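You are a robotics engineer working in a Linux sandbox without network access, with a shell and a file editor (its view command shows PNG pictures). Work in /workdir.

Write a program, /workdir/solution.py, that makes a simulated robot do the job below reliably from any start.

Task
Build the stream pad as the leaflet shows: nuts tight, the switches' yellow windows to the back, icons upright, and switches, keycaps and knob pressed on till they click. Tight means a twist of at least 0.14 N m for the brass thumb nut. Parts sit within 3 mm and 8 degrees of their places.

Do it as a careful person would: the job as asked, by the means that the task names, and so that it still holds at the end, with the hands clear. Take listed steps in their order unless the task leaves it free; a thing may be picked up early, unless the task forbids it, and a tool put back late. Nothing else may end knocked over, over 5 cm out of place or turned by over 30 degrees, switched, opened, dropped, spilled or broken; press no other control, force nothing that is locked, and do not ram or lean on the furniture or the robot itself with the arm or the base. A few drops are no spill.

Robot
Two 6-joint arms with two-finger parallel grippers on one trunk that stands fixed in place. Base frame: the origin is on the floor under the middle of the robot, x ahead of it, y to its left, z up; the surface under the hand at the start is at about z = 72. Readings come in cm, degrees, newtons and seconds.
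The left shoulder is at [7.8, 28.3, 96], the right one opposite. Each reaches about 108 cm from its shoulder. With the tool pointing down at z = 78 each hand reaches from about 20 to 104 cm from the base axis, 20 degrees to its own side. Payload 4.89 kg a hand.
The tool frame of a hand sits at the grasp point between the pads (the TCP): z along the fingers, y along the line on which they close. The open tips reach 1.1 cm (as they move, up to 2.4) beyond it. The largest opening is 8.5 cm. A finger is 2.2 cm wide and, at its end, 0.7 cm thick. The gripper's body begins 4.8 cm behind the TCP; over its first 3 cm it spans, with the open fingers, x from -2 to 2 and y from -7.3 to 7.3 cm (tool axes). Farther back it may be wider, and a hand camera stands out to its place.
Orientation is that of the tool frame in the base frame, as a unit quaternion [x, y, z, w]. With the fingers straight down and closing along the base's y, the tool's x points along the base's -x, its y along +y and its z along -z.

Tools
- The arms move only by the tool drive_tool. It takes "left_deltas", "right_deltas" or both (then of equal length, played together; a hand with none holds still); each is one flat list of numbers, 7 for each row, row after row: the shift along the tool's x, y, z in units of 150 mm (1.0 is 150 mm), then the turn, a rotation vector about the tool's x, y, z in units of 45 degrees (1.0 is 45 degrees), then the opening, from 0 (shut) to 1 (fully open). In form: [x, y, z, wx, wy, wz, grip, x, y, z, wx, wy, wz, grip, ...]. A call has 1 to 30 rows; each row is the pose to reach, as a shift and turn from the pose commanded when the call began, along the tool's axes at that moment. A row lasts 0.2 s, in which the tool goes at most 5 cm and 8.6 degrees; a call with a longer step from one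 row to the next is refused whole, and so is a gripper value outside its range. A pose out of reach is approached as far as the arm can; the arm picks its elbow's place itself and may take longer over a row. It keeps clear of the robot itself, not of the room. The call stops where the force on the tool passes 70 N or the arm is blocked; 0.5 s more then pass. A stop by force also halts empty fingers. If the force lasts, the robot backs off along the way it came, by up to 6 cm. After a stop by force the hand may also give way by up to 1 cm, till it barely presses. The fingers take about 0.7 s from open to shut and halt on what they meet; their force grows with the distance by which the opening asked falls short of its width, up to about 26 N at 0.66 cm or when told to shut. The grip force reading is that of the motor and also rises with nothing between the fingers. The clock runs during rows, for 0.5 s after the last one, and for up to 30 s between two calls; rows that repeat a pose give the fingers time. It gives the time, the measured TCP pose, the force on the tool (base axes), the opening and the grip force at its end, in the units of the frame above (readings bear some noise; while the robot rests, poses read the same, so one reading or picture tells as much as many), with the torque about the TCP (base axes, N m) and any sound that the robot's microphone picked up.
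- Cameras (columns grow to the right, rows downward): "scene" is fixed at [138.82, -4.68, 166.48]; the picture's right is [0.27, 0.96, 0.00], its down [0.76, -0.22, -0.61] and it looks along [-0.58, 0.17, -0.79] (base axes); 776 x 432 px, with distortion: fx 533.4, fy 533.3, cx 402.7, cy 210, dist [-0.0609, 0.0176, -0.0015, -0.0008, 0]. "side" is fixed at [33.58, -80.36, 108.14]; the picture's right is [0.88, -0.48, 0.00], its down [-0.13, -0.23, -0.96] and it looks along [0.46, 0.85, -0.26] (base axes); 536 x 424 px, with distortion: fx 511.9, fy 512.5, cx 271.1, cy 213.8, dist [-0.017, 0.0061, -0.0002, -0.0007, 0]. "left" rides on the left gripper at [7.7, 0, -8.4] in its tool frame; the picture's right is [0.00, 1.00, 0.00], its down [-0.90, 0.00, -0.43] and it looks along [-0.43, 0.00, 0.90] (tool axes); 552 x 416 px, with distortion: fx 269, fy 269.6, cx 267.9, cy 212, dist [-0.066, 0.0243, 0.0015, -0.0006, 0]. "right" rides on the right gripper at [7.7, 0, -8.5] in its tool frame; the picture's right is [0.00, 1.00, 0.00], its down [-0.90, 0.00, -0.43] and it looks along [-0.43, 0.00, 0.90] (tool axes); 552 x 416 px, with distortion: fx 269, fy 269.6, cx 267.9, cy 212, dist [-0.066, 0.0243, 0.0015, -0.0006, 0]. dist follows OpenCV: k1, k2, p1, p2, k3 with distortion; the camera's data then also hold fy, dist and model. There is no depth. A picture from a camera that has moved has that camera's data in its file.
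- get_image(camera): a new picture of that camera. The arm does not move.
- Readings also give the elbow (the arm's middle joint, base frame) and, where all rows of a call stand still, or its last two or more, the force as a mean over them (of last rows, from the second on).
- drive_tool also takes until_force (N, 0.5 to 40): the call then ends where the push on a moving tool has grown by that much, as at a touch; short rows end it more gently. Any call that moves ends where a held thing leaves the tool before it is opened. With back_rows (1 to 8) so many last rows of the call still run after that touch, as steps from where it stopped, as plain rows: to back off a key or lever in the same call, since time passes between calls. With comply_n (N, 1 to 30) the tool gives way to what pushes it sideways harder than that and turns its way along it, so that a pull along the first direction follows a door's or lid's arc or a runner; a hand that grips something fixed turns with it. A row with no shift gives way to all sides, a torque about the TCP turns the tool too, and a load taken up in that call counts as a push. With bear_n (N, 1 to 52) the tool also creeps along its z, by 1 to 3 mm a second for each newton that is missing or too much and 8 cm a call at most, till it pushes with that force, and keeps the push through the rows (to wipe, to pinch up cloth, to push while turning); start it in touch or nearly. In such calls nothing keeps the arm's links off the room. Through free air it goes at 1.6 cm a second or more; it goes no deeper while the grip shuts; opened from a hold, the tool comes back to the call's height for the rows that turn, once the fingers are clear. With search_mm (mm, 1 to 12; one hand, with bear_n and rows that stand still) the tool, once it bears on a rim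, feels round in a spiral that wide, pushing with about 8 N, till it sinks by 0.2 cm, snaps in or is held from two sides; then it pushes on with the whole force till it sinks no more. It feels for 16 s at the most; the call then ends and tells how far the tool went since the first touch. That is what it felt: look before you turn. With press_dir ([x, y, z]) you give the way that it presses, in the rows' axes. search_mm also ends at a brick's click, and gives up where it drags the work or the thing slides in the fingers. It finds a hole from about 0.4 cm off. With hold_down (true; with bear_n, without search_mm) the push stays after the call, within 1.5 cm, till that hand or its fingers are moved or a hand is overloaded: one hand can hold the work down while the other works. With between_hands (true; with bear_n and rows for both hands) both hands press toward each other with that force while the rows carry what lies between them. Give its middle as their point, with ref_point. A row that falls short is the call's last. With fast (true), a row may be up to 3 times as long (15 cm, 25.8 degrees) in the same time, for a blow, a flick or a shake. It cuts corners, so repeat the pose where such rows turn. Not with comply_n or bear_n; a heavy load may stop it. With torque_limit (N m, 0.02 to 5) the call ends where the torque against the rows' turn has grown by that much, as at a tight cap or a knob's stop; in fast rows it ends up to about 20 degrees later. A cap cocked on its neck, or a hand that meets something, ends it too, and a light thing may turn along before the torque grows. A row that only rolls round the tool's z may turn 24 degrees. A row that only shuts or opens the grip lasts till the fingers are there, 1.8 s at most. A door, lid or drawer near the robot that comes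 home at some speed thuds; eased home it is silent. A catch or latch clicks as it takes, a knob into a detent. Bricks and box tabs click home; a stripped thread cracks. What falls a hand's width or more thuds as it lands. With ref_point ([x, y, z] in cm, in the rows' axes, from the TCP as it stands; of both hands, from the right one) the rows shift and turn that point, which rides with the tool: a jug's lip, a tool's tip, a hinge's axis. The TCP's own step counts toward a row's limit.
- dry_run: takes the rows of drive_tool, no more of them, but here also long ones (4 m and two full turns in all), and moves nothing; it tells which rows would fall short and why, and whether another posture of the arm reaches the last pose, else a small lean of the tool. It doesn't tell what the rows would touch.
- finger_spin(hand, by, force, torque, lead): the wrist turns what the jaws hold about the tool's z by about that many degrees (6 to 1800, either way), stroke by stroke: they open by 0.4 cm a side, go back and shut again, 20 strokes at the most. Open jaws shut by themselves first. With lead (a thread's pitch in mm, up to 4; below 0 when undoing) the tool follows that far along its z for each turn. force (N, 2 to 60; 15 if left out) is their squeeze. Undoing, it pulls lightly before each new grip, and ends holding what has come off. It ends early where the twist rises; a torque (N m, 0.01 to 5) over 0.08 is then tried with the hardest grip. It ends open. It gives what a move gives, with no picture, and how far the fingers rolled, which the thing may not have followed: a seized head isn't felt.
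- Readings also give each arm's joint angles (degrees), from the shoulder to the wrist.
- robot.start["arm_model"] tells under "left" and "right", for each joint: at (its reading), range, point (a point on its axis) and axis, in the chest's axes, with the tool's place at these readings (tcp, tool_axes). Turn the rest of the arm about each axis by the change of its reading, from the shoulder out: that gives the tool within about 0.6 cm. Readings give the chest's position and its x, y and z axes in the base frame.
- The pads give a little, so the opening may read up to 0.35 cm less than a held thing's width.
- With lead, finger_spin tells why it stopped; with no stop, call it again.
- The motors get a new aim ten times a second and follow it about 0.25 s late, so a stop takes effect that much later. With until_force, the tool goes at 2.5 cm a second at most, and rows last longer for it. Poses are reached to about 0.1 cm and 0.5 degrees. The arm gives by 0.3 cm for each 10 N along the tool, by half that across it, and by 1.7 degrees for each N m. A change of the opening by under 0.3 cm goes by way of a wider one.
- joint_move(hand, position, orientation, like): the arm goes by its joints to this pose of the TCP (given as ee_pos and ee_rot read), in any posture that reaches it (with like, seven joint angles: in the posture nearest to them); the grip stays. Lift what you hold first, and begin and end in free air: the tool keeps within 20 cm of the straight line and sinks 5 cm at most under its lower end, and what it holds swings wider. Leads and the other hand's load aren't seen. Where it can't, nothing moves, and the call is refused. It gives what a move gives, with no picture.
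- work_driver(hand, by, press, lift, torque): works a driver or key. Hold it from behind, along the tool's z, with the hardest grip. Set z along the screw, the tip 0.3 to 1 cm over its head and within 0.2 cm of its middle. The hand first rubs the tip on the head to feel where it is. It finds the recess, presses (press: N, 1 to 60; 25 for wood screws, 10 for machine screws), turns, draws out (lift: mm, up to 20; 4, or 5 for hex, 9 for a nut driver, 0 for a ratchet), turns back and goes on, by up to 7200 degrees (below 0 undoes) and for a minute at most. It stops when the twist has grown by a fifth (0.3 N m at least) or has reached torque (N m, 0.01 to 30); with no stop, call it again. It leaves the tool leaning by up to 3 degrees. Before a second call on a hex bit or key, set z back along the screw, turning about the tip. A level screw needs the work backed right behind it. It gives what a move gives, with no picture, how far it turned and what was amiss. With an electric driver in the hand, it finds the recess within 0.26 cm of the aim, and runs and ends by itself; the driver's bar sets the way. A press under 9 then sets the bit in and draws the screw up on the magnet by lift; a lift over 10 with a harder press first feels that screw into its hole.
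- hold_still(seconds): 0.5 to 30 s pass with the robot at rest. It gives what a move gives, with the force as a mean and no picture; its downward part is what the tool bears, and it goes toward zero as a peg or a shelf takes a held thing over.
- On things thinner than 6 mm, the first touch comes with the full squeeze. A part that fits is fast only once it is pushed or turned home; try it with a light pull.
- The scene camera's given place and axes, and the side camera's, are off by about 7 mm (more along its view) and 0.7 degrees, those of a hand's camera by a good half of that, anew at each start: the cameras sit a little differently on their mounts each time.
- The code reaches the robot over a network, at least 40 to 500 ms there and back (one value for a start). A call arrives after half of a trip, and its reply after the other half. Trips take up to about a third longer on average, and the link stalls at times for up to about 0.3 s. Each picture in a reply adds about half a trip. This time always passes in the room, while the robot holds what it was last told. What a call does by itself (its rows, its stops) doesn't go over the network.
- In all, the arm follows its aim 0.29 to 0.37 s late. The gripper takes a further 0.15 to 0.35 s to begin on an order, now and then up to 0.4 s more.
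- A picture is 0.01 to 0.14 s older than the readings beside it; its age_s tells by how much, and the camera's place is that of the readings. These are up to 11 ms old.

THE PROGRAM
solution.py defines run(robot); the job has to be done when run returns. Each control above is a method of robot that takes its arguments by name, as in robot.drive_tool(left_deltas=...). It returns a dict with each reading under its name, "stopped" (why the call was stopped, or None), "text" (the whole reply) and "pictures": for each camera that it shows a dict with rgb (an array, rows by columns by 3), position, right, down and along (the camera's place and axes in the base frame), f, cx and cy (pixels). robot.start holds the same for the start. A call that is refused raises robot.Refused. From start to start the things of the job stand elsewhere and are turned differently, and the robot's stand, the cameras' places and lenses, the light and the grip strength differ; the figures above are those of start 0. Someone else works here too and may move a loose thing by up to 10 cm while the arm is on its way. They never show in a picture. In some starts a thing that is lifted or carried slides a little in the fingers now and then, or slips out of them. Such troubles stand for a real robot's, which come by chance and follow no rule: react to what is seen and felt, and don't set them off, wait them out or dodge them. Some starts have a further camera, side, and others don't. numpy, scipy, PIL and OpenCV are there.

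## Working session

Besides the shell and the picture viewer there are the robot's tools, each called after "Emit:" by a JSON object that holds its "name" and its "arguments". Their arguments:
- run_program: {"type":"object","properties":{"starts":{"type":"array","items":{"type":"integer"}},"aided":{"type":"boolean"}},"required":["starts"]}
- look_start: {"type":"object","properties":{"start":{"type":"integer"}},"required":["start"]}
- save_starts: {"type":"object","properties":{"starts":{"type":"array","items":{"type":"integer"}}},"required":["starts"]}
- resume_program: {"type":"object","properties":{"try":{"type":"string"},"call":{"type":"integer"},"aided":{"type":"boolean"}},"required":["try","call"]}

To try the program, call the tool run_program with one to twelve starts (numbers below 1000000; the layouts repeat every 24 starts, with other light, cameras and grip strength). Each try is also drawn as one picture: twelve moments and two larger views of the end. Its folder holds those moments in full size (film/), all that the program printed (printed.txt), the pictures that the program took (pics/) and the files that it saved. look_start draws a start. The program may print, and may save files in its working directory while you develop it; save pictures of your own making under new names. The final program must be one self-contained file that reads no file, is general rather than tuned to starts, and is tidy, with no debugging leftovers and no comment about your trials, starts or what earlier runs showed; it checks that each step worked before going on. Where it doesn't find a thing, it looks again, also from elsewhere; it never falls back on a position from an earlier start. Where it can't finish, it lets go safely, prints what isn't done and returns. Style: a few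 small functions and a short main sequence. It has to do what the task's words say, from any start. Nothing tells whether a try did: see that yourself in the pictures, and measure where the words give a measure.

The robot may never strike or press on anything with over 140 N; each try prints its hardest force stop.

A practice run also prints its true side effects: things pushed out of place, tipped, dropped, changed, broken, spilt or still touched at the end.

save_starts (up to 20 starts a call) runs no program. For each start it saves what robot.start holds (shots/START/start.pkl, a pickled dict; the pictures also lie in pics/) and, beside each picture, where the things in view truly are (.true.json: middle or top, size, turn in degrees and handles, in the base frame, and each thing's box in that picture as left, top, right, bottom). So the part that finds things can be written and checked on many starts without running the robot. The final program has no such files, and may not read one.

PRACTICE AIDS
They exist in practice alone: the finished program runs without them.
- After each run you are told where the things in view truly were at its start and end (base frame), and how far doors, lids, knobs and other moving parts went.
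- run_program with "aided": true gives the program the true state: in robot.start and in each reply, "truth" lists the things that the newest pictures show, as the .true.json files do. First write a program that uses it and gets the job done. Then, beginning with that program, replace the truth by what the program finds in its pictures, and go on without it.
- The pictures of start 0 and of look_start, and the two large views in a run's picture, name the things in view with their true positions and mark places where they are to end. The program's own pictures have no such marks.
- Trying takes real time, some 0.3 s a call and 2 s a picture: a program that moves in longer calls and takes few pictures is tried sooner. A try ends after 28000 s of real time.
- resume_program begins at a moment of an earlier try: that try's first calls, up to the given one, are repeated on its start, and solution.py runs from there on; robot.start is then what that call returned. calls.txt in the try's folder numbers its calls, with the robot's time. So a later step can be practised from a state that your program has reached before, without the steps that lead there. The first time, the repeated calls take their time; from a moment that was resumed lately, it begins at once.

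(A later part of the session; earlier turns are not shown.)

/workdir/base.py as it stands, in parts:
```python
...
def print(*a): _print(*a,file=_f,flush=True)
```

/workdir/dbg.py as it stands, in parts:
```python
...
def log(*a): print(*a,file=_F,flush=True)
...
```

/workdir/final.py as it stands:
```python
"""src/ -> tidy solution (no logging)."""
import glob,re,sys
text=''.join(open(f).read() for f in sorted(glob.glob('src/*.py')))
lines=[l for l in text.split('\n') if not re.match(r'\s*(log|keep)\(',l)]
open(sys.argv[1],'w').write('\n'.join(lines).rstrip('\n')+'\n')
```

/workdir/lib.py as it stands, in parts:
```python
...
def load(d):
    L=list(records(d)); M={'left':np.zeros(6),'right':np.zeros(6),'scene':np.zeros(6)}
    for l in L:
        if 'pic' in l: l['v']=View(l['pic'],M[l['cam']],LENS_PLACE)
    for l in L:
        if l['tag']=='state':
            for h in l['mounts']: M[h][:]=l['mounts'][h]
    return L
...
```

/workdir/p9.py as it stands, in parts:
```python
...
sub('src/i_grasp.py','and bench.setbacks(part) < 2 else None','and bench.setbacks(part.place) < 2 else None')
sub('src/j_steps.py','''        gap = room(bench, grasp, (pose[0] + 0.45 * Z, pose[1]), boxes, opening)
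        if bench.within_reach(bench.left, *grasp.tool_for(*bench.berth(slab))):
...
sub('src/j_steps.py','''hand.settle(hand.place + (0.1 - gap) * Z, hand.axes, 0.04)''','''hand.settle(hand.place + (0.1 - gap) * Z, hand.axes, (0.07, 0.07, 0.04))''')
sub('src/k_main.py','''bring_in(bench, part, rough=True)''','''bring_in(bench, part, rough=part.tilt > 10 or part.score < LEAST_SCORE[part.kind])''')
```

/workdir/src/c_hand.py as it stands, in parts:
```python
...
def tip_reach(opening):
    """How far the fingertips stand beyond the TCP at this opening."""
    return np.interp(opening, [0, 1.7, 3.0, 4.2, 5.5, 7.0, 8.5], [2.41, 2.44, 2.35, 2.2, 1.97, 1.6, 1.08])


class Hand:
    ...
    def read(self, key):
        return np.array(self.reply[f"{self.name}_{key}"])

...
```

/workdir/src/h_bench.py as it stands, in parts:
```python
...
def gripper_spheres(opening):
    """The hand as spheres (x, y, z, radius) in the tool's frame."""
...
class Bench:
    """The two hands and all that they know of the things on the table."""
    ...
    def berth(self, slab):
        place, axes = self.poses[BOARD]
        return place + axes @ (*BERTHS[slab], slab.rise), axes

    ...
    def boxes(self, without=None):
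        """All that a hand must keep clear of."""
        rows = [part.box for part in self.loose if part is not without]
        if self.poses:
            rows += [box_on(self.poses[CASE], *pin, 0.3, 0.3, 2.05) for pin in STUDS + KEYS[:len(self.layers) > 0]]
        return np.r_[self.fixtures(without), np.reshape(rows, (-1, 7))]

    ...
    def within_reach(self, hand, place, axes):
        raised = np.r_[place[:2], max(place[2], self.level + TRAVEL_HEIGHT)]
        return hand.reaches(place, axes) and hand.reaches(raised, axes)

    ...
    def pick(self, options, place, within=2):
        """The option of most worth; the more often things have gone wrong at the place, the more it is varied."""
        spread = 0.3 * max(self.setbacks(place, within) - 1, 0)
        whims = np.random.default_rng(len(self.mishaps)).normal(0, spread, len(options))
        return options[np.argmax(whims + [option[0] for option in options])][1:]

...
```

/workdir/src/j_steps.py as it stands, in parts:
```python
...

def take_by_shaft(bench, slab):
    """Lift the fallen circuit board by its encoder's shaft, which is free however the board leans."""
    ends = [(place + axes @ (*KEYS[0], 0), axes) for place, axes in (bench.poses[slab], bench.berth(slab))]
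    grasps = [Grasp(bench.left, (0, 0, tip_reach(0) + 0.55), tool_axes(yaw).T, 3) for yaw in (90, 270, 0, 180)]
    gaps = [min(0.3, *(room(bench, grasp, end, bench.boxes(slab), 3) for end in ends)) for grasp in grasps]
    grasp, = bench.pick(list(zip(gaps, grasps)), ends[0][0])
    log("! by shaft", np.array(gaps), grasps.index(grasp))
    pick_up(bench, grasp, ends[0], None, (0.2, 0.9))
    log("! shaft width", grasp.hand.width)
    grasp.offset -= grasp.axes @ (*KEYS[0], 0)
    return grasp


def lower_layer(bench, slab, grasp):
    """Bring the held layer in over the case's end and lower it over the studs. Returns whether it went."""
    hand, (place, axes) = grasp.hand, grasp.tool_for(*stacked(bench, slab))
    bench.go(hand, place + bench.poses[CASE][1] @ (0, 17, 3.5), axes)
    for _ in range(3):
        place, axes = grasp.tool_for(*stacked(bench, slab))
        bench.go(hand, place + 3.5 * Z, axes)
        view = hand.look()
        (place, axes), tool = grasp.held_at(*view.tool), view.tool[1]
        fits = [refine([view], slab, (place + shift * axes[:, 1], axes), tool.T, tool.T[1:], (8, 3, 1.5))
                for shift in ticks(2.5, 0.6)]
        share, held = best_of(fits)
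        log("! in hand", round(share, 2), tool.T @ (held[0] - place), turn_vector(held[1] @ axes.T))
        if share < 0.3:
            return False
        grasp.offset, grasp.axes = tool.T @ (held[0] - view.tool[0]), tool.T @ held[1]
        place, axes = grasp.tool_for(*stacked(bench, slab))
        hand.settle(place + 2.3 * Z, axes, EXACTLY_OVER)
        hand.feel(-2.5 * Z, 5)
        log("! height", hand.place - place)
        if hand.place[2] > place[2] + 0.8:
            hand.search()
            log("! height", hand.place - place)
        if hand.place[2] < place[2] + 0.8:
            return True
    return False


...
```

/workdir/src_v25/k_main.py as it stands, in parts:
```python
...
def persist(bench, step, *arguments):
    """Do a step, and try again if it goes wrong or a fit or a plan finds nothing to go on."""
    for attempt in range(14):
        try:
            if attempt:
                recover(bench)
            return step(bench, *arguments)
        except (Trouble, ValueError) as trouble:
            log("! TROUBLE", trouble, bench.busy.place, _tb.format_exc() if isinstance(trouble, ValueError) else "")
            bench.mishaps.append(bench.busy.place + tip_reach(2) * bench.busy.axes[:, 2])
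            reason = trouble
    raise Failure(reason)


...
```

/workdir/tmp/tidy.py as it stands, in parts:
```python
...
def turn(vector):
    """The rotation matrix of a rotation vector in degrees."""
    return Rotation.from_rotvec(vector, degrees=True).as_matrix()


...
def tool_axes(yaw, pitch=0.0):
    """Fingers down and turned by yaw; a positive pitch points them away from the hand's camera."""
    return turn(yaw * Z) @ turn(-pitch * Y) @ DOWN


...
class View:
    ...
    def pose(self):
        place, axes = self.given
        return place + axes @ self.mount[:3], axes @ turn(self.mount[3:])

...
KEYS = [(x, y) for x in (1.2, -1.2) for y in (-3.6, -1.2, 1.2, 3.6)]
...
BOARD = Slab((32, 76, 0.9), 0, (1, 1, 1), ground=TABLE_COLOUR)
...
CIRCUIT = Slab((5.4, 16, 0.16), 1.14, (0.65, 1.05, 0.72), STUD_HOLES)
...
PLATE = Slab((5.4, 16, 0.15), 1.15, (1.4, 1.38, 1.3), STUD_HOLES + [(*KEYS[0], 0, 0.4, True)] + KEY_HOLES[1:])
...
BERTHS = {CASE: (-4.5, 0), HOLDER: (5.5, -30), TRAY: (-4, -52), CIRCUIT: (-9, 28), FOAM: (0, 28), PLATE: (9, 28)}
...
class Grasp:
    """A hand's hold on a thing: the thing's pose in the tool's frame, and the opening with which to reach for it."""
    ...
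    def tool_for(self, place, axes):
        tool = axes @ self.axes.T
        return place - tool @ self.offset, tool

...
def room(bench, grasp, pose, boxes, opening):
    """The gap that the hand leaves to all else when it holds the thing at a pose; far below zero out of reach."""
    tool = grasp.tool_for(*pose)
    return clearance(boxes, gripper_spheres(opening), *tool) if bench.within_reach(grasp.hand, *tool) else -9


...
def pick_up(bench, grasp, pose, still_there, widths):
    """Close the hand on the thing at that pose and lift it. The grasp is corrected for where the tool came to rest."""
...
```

```bash
cd /workdir; for s in 96 97 107 99 100 101 106; do echo "== $s"; grep -a '^!' runs/035_start$s/log.txt | sed -n '/DROPPED/,$p' | cut -c1-150 | head -$([ $s = 96 -o $s = 97 -o $s = 107 ] && echo 32 || echo 9); done
```

```text
== 96
! DROPPED 0 3.8 15
! TROUBLE deliberate [80.37  2.   78.44] 
! locate 0.84 [80.55  1.97 74.21] [ 0.12 26.9  -0.43]
! by shaft [-9 -9 -9 -9] 0
! TROUBLE left hand: out of reach [81.84  0.83 81.15] 
! locate 0.83 [80.56  1.97 74.21] [ 0.12 26.9  -0.44]
! by shaft [-9 -9 -9 -9] 0
! TROUBLE left hand: out of reach [82.02  1.02 81.3 ] 
! locate 0.83 [80.56  1.98 74.21] [ 0.12 26.9  -0.44]
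! take layer [-0.44  0.    1.21] 7 [-0.   -0.64 -0.77]
! TROUBLE the grip missed [80.96  2.41 78.78] 
! locate 0.94 [81.58  1.96 73.94] [ 0.08 20.37 -0.49]
! by shaft [-9 -9 -9 -9] 0
! TROUBLE left hand: out of reach [82.57  0.56 80.84] 
! locate 0.92 [81.59  1.95 73.94] [ 0.08 20.37 -0.48]
! by shaft [-9 -9 -9 -9] 0
! TROUBLE left hand: out of reach [82.92  0.61 80.74] 
! locate 0.93 [81.58  1.94 73.94] [ 0.08 20.37 -0.46]
! by shaft [-9 -9 -9 -9] 0
! TROUBLE left hand: out of reach [82.96  0.66 80.9 ] 
! locate 0.89 [81.6   1.94 73.94] [ 0.08 20.37 -0.47]
! take layer [-3.51  0.   -1.37] 6.1 [-0.   -0.64 -0.77]
! TROUBLE the fingers met something on the way down [81.81 -1.58 77.96] 
! locate 0.93 [81.6   1.94 73.94] [ 0.08 20.37 -0.48]
! by shaft [-9 -9 -9 -9] 0
! TROUBLE left hand: out of reach [82.96  0.72 80.76] 
! locate 0.93 [81.59  1.95 73.94] [ 0.08 20.37 -0.49]
! by shaft [-9 -9 -9 -9] 0
! TROUBLE left hand: out of reach [82.9   0.73 80.79] 
! locate 0.93 [81.61  1.95 73.94] [ 0.07 20.37 -0.45]
! by shaft [-9 -9 -9 -9] 0
! TROUBLE left hand: out of reach [83.    0.64 80.9 ] 
== 97
! DROPPED 0 -4.2 15
! TROUBLE deliberate [71.81 11.86 78.41] 
! locate 0.86 [72.37 11.87 74.51] [-0.11 -9.6   1.35]
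! by shaft [ 0.3  0.3  0.3 -9. ] 0
! shaft width 0.6
! locate 0.8 [71.84 39.83 74.  ] [ 0.    0.   -0.01]
! locate 0.57 [76.25 11.47 74.46] [0.   0.   0.69]
! take layer [0.   0.   1.53] 7 [ 0.  0. -1.]
! TROUBLE it slipped out of the fingers [76.5  11.47 80.9 ] 
! locate 0.1 [76.78 11.31 74.  ] [ 0.    0.   -2.14]
! searched 0.9 [75.27 11.3  75.55] [7.06 0.75 9.8 ]
! locate 0.8 [75.26 11.31 75.55] [7.06 0.75 9.74]
! by shaft [ 0.3  0.3  0.3 -9. ] 0
! shaft width 0.61
! locate 0.81 [71.96 40.07 74.  ] [ 0.    0.   -3.89]
! locate 0.56 [76.25 11.47 74.46] [0.   0.   0.73]
! take layer [0.   0.   1.53] 7 [ 0.  0. -1.]
! Traceback (most recent call last):
! wall 431 cpu 28
== 107
! DROPPED 0 2.5 25
! TROUBLE deliberate [79.52  7.03 79.34] 
! locate 0.96 [80.5   7.08 74.2 ] [ 0.19 26.67 -0.84]
! by shaft [-9 -9 -9 -9] 0
! TROUBLE left hand: out of reach [81.79  4.98 80.46] 
! locate 0.92 [80.5  7.1 74.2] [ 0.18 26.67 -0.82]
! by shaft [-9 -9 -9 -9] 0
! TROUBLE left hand: out of reach [82.3   5.19 80.57] 
! locate 0.9 [80.5  7.1 74.2] [ 0.18 26.67 -0.8 ]
! take layer [-0.44  0.    1.21] 7 [-0.   -0.64 -0.77]
! TROUBLE the grip missed [80.87  7.27 78.95] 
! locate 0.93 [80.97  7.05 74.03] [ 0.09 23.16 -0.84]
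! by shaft [-9 -9 -9 -9] 2
! TROUBLE left hand: out of reach [82.43  4.7  80.47] 
! locate 0.92 [80.97  7.06 74.03] [ 0.09 23.16 -0.87]
! by shaft [-9 -9 -9 -9] 3
! TROUBLE left hand: out of reach [82.69  4.95 80.3 ] 
! locate 0.9 [80.97  7.05 74.03] [ 0.08 23.16 -0.82]
! by shaft [-9 -9 -9 -9] 1
! TROUBLE left hand: out of reach [82.59  4.82 80.38] 
! locate 0.89 [80.97  7.06 74.03] [ 0.09 23.16 -0.87]
! take layer [-3.51  0.   -1.37] 6.1 [-0.   -0.64 -0.77]
! TROUBLE the fingers met something on the way down [81.12  3.43 78.21] 
! locate 0.9 [80.98  7.05 74.03] [ 0.09 23.16 -0.87]
! by shaft [-9 -9 -9 -9] 3
! TROUBLE left hand: out of reach [82.68  4.87 80.25] 
! locate 0.89 [80.96  7.05 74.03] [ 0.1  23.16 -0.89]
! by shaft [-9 -9 -9 -9] 3
! TROUBLE left hand: out of reach [82.7   4.89 80.29] 
! locate 0.89 [80.97  7.05 74.03] [ 0.09 23.16 -0.87]
! by shaft [-9 -9 -9 -9] 3
! TROUBLE left hand: out of reach [82.58  4.87 80.26] 
== 99
! DROPPED 0 -1.0 30
! TROUBLE deliberate [79.4  -2.85 79.6 ] 
! locate 0.15 [80.23 -2.74 74.  ] [ 0.    0.   -0.96]
! searched 0.95 [79.23 -2.13 74.61] [-0.04 -0.26 14.16]
! locate 0.92 [79.24 -2.12 74.61] [-0.04 -0.26 14.14]
! by shaft [ 0.3  0.3  0.3 -9. ] 0
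! shaft width 0.6
! locate 0.95 [76.5  24.46 74.  ] [0.   0.   0.31]
! locate 0.69 [81.23 -3.42 74.46] [ 0.    0.   -0.03]
== 100
! DROPPED 0 5.2 20
! TROUBLE deliberate [76.84  6.88 78.39] 
! locate 0.98 [76.47  6.74 73.92] [ 0.09 20.55 -0.65]
! by shaft [ 0.3  0.3  0.3 -9. ] 0
! shaft width 0.6
! locate 0.96 [67.05 34.53 73.98] [ 0.    0.   -0.16]
! locate 0.61 [71.2   6.43 74.44] [ 0.    0.   -0.69]
! take layer [0.   0.   1.53] 7 [ 0.  0. -1.]
! in hand 0.91 [0.   0.01 0.08] [ 0.58 -0.01  0.1 ]
== 101
! DROPPED 0 4.0 10
! TROUBLE deliberate [75.4  -2.95 78.47] 
! locate 0.9 [75.12 -2.87 74.5 ] [-0.23  8.41 -0.83]
! by shaft [ 0.3  0.3  0.3 -9. ] 0
! shaft width 0.6
! locate 0.97 [66.61 24.42 73.98] [0.   0.   0.76]
! locate 0.48 [71.17 -3.4  74.44] [ 0.    0.   -0.02]
! take layer [0.   0.   1.53] 7 [ 0.  0. -1.]
! in hand 0.87 [-0.02  0.03  0.06] [ 0.3  -0.    0.01]
== 106
! DROPPED 0 -2.5 25
! TROUBLE deliberate [72.95  7.07 79.28] 
! locate 0.88 [72.61  7.01 74.6 ] [-0.22 -0.17  0.52]
! by shaft [ 0.3  0.3  0.3 -9. ] 0
! shaft width 0.64
! locate 0.91 [71.54 34.45 73.99] [0.   0.   0.69]
! locate 0.55 [76.19  6.5  74.45] [0.   0.   0.49]
! take layer [0.   0.   1.53] 7 [ 0.  0. -1.]
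! in hand 0.79 [-0.02 -0.01  0.02] [ 0.36  0.   -0.02]
```

```bash
cd /workdir && python3 - <<'P'
p='src/j_steps.py'; s=open(p).read()
a=s.index('def take_by_shaft'); b=s.index('def lower_layer')
s=s[:a]+'''def take_by_shaft(bench, slab):
    """Lift the fallen circuit board by its encoder's shaft, which is free however the board leans."""
    ends = [(place + axes @ (*KEYS[0], 0), axes) for place, axes in (bench.poses[slab], bench.berth(slab))]
    options = []
    for pitch, yaw in itertools.product((0, 22, -22), (90, 270, 0, 180)):
        axes = tool_axes(yaw, pitch).T
        grasp = Grasp(bench.left, tip_reach(0) * Z - axes[:, 2] * (0.8 if pitch else 0.55), axes, 3)
        gaps = [room(bench, grasp, end, bench.boxes(slab), grasp.opening) for end in ends]
        options.append((min(0.3, *gaps) - abs(pitch) / 200, grasp))
    grasp, = bench.pick(options, ends[0][0])
    log("! by shaft", np.array([o[0] for o in options]), [o[1] for o in options].index(grasp))
    pick_up(bench, grasp, ends[0], None, (0.2, 0.9))
    grasp.offset -= grasp.axes @ (*KEYS[0], 0)
    return grasp


'''+s[b:]
open(p,'w').write(s)
P
cat > t74.py <<'P'
import glob,pickle,numpy as np
src=''.join(open(f).read() for f in sorted(glob.glob('src/*.py')))
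G={'log':print,'keep':lambda *a,**k:None}
exec(src,G); G['log']=print
globals().update(G)
np.set_printoptions(precision=2,suppress=True,linewidth=200)
class R:
    start=pickle.load(open('shots/0/start.pkl','rb'))
for bx,by in ((80.7,1.5),(85.7,-3.5),(75.7,11.5),(85.7,11.5)):
  for dx,tilt in ((4.4,27),(-4.4,-27),(5.3,20),(0,0)):
    b=Bench(R()); b.poses[BOARD]=(np.array([bx,by,72.85]),np.eye(3)); b.poses.update({s:b.berth(s) for s in BERTHS})
    b.poses[CIRCUIT]=(np.array([bx-4.5+dx,by+.5,74.2 if tilt else 75.5]),turn(tilt*Y))
    def pu(bench,grasp,pose,a,w):
        t=grasp.tool_for(*pose); tips=t[0]+gripper_spheres(0.6)[:20,:3]@t[1].T
        print('   least tip height over the board',((tips-pose[0])@pose[1][:,2]).min().round(2),'z',t[1][:,2])
    G['pick_up']=pu
    g=G['take_by_shaft'](b,CIRCUIT)
    if tilt:
        b.poses[PLATE]=b.poses[CIRCUIT]; side=np.sign(dx); hold=b.poses[PLATE][0]-side*1.2*b.poses[PLATE][1][:,0]
        tools=[tool_axes(yaw,pitch*side*np.cos(np.radians(yaw))) for pitch in (25,12,-12) for yaw in (0,180)]
        print('   drag',[int(b.within_reach(b.left,hold-2.5*t[:,2],t)) for t in tools],[t[0,2].round(2) for t in tools[:2]])
P
python3 t74.py
```

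```text
! by shaft [-9.   -9.   -9.   -9.   -9.11 -9.11  0.19 -9.11 -9.11 -9.11 -9.11 -9.11] 6
   least tip height over the board 0.38 z [-0.09  0.   -1.  ]
   drag [1, 1, 1, 1, 1, 1] [np.float64(0.42), np.float64(0.42)]
! by shaft [ 0.3   0.3   0.3  -9.    0.19  0.19  0.19 -9.11  0.19  0.19  0.19 -9.11] 0
   least tip height over the board 0.54 z [ 0.45  0.   -0.89]
   drag [1, 1, 1, 1, 1, 1] [np.float64(-0.42), np.float64(-0.42)]
! by shaft [-9.   -9.   -9.   -9.   -9.11 -9.11  0.19 -9.11 -9.11 -9.11 -9.11 -9.11] 6
   least tip height over the board 0.38 z [ 0.03  0.   -1.  ]
   drag [1, 1, 1, 1, 1, 1] [np.float64(0.42), np.float64(0.42)]
! by shaft [ 0.3   0.3   0.3  -9.    0.19  0.19  0.19 -9.11  0.19  0.19 -9.11 -9.11] 0
   least tip height over the board 0.54 z [ 0.  0. -1.]
! by shaft [-9.   -9.   -9.   -9.   -9.11 -9.11 -9.11 -9.11 -9.11 -9.11 -9.11 -9.11] 0
   least tip height over the board 0.54 z [-0.45  0.   -0.89]
   drag [1, 1, 1, 1, 0, 0] [np.float64(0.42), np.float64(0.42)]
! by shaft [ 0.3   0.3   0.3  -9.    0.19  0.19  0.19 -9.11  0.19  0.19  0.19 -9.11] 0
   least tip height over the board 0.54 z [ 0.45  0.   -0.89]
   drag [0, 0, 1, 1, 1, 1] [np.float64(-0.42), np.float64(-0.42)]
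! by shaft [-9.   -9.   -9.   -9.   -9.11 -9.11 -9.11 -9.11 -9.11 -9.11 -9.11 -9.11] 0
   least tip height over the board 0.54 z [-0.34  0.   -0.94]
   drag [1, 1, 1, 1, 0, 0] [np.float64(0.42), np.float64(0.42)]
! by shaft [ 0.3   0.3   0.3  -9.   -9.11  0.19  0.19 -9.11  0.19 -9.11 -9.11 -9.11] 0
   least tip height over the board 0.54 z [ 0.  0. -1.]
! by shaft [ 0.3   0.3   0.3  -9.   -9.11  0.09  0.19 -9.11  0.09 -9.11 -9.11 -9.11] 0
   least tip height over the board 0.54 z [-0.45  0.   -0.89]
   drag [1, 1, 1, 1, 1, 1] [np.float64(0.42), np.float64(0.42)]
! by shaft [ 0.3   0.3   0.3  -9.    0.19  0.19  0.19 -9.11  0.19  0.19  0.19 -9.11] 0
   least tip height over the board 0.54 z [ 0.45  0.   -0.89]
   drag [1, 1, 1, 1, 1, 1] [np.float64(-0.42), np.float64(-0.42)]
! by shaft [ 0.3   0.3   0.3  -9.   -9.11  0.19  0.19 -9.11  0.19 -9.11 -9.11 -9.11] 0
   least tip height over the board 0.54 z [-0.34  0.   -0.94]
   drag [1, 1, 1, 1, 1, 1] [np.float64(0.42), np.float64(0.42)]
! by shaft [ 0.3   0.3   0.3  -9.    0.19  0.19  0.19 -9.11  0.19  0.19  0.19 -9.11] 0
   least tip height over the board 0.54 z [ 0.  0. -1.]
! by shaft [-9.   -9.   -9.   -9.   -9.11 -9.11  0.19 -9.11 -9.11 -9.11 -9.11 -9.11] 6
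   least tip height over the board 0.38 z [-0.09  0.   -1.  ]
   drag [1, 1, 1, 1, 1, 1] [np.float64(0.42), np.float64(0.42)]
! by shaft [ 0.3   0.3   0.3  -9.    0.19  0.19  0.19 -9.11  0.19  0.19  0.19 -9.11] 0
   least tip height over the board 0.54 z [ 0.45  0.   -0.89]
   drag [1, 1, 1, 1, 1, 1] [np.float64(-0.42), np.float64(-0.42)]
! by shaft [-9.   -9.   -9.   -9.   -9.11 -9.11  0.19 -9.11 -9.11 -9.11 -9.11 -9.11] 6
   least tip height over the board 0.38 z [ 0.03  0.   -1.  ]
   drag [1, 1, 1, 1, 1, 1] [np.float64(0.42), np.float64(0.42)]
! by shaft [ 0.3   0.3   0.3  -9.    0.19  0.19  0.19 -9.11  0.19  0.19 -9.11 -9.11] 0
   least tip height over the board 0.54 z [ 0.  0. -1.]
```

```bash
cd /workdir && python3 - <<'P'
p='src/j_steps.py'; s=open(p).read()
s=s.replace("itertools.product((0, 22, -22), (90, 270, 0, 180))","itertools.product((0, 15, -15, 30, -30), (90, 270, 0, 180))")
s=s.replace("axes[:, 2] * (0.8 if pitch else 0.55)","axes[:, 2] * (0.55 + abs(pitch) / 90)")
open(p,'w').write(s)
p='src/k_main.py'; s=open(p).read()
s=s.replace("    for attempt in range(14):\n","    for attempt in range(np.clip(36 - len(bench.mishaps), 2, 14)):\n")
s=s.replace('''    """Do a step, and try again if it goes wrong or a fit or a plan finds nothing to go on."""''','''    """Do a step, and try again if it goes wrong or a plan finds nothing to go on; less often after many mishaps."""''')
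open(p,'w').write(s)
P
python3 t74.py | grep -v drag | cut -c1-150 | sed -n 1,16p; python3 final.py solution.py && python3 undefined.py && python3 -m py_compile solution.py; awk 'length>120' solution.py; wc solution.py; python3 -m pyflakes solution.py 2>&1 | head; grep -n "log(\|keep(\|_tb\|open(\|print(" solution.py; sed -n 1,40p solution.py; rm -rf src_v26; cp -r src src_v26; cp solution.py tmp/tidy_v26.py
```

```text
! by shaft [-9.   -9.   -9.   -9.   -9.07 -9.07 -9.07 -9.07 -9.07 -9.07 -9.07 -9.07 -9.15 -9.15  0.15 -9.15 -9.15 -9.15 -9.15 -9.15] 14
   least tip height over the board 0.32 z [ 0.05  0.   -1.  ]
! by shaft [ 0.3   0.3   0.3  -9.    0.22  0.22  0.22 -9.07  0.22  0.22  0.22 -9.07  0.15  0.15 -9.15 -9.15  0.15  0.15  0.15 -9.15] 0
   least tip height over the board 0.54 z [ 0.45  0.   -0.89]
! by shaft [-9.   -9.   -9.   -9.   -9.07 -9.07  0.22 -9.07 -9.07 -9.07 -9.07 -9.07 -9.15  0.15  0.15 -9.15  0.15 -9.15 -9.15 -9.15] 6
   least tip height over the board 0.42 z [-0.09  0.   -1.  ]
! by shaft [ 0.3   0.3   0.3  -9.    0.22  0.22  0.22 -9.07  0.22  0.22  0.22 -9.07 -9.15  0.15  0.15 -9.15  0.15 -9.15 -9.15 -9.15] 0
   least tip height over the board 0.54 z [ 0.  0. -1.]
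! by shaft [-9.   -9.   -9.   -9.   -9.07 -9.07 -9.07 -9.07 -9.07 -9.07 -9.07 -9.07 -9.15 -9.15 -9.15 -9.15 -9.15 -9.15 -9.15 -9.15] 0
   least tip height over the board 0.54 z [-0.45  0.   -0.89]
! by shaft [ 0.3   0.3   0.3  -9.    0.22  0.22  0.22 -9.07  0.22  0.22  0.22 -9.07  0.15  0.15 -9.15 -9.15  0.15  0.15  0.15 -9.15] 0
   least tip height over the board 0.54 z [ 0.45  0.   -0.89]
! by shaft [-9.   -9.   -9.   -9.   -9.07 -9.07 -9.07 -9.07 -9.07 -9.07 -9.07 -9.07 -9.15 -9.15  0.15 -9.15 -9.15 -9.15 -9.15 -9.15] 14
   least tip height over the board 0.32 z [ 0.17  0.   -0.98]
! by shaft [ 0.3   0.3   0.3  -9.   -9.07  0.22  0.22 -9.07  0.22 -9.07 -9.07 -9.07 -9.15  0.15  0.15 -9.15  0.15 -9.15 -9.15 -9.15] 0
   least tip height over the board 0.54 z [ 0.  0. -1.]
 1676 10788 84162 solution.py
python3.13: No module named pyflakes
414:    return np.float32(np.stack([np.log(light) / 0.11, *tints], -1))
1674:            print(f"Stopped: {failure}. Not done: {', '.join(name for name, *_ in STEPS[number:])}.")
"""Builds the stream pad: three layers, two nuts, seven switches, seven keycaps and the knob.

Lengths are in cm and angles in degrees, in the robot's base frame. A pose is a pair (place, axes).
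"""
import contextlib
import copy
import itertools
import re

import cv2
import numpy as np
from scipy.optimize import least_squares
from scipy.spatial.transform import Rotation

X, Y, Z = np.eye(3)
DOWN = np.diag([-1.0, 1.0, -1.0])


class Trouble(Exception):
    """A step went wrong in a way that another attempt may mend."""


class Slip(Trouble):
    """The held thing left the fingers."""


class Failure(Exception):
    """The job can't go on."""


def turn(vector):
    """The rotation matrix of a rotation vector in degrees."""
    return Rotation.from_rotvec(vector, degrees=True).as_matrix()


def turn_vector(matrix):
    return Rotation.from_matrix(matrix).as_rotvec(degrees=True)


def unit(v):
```

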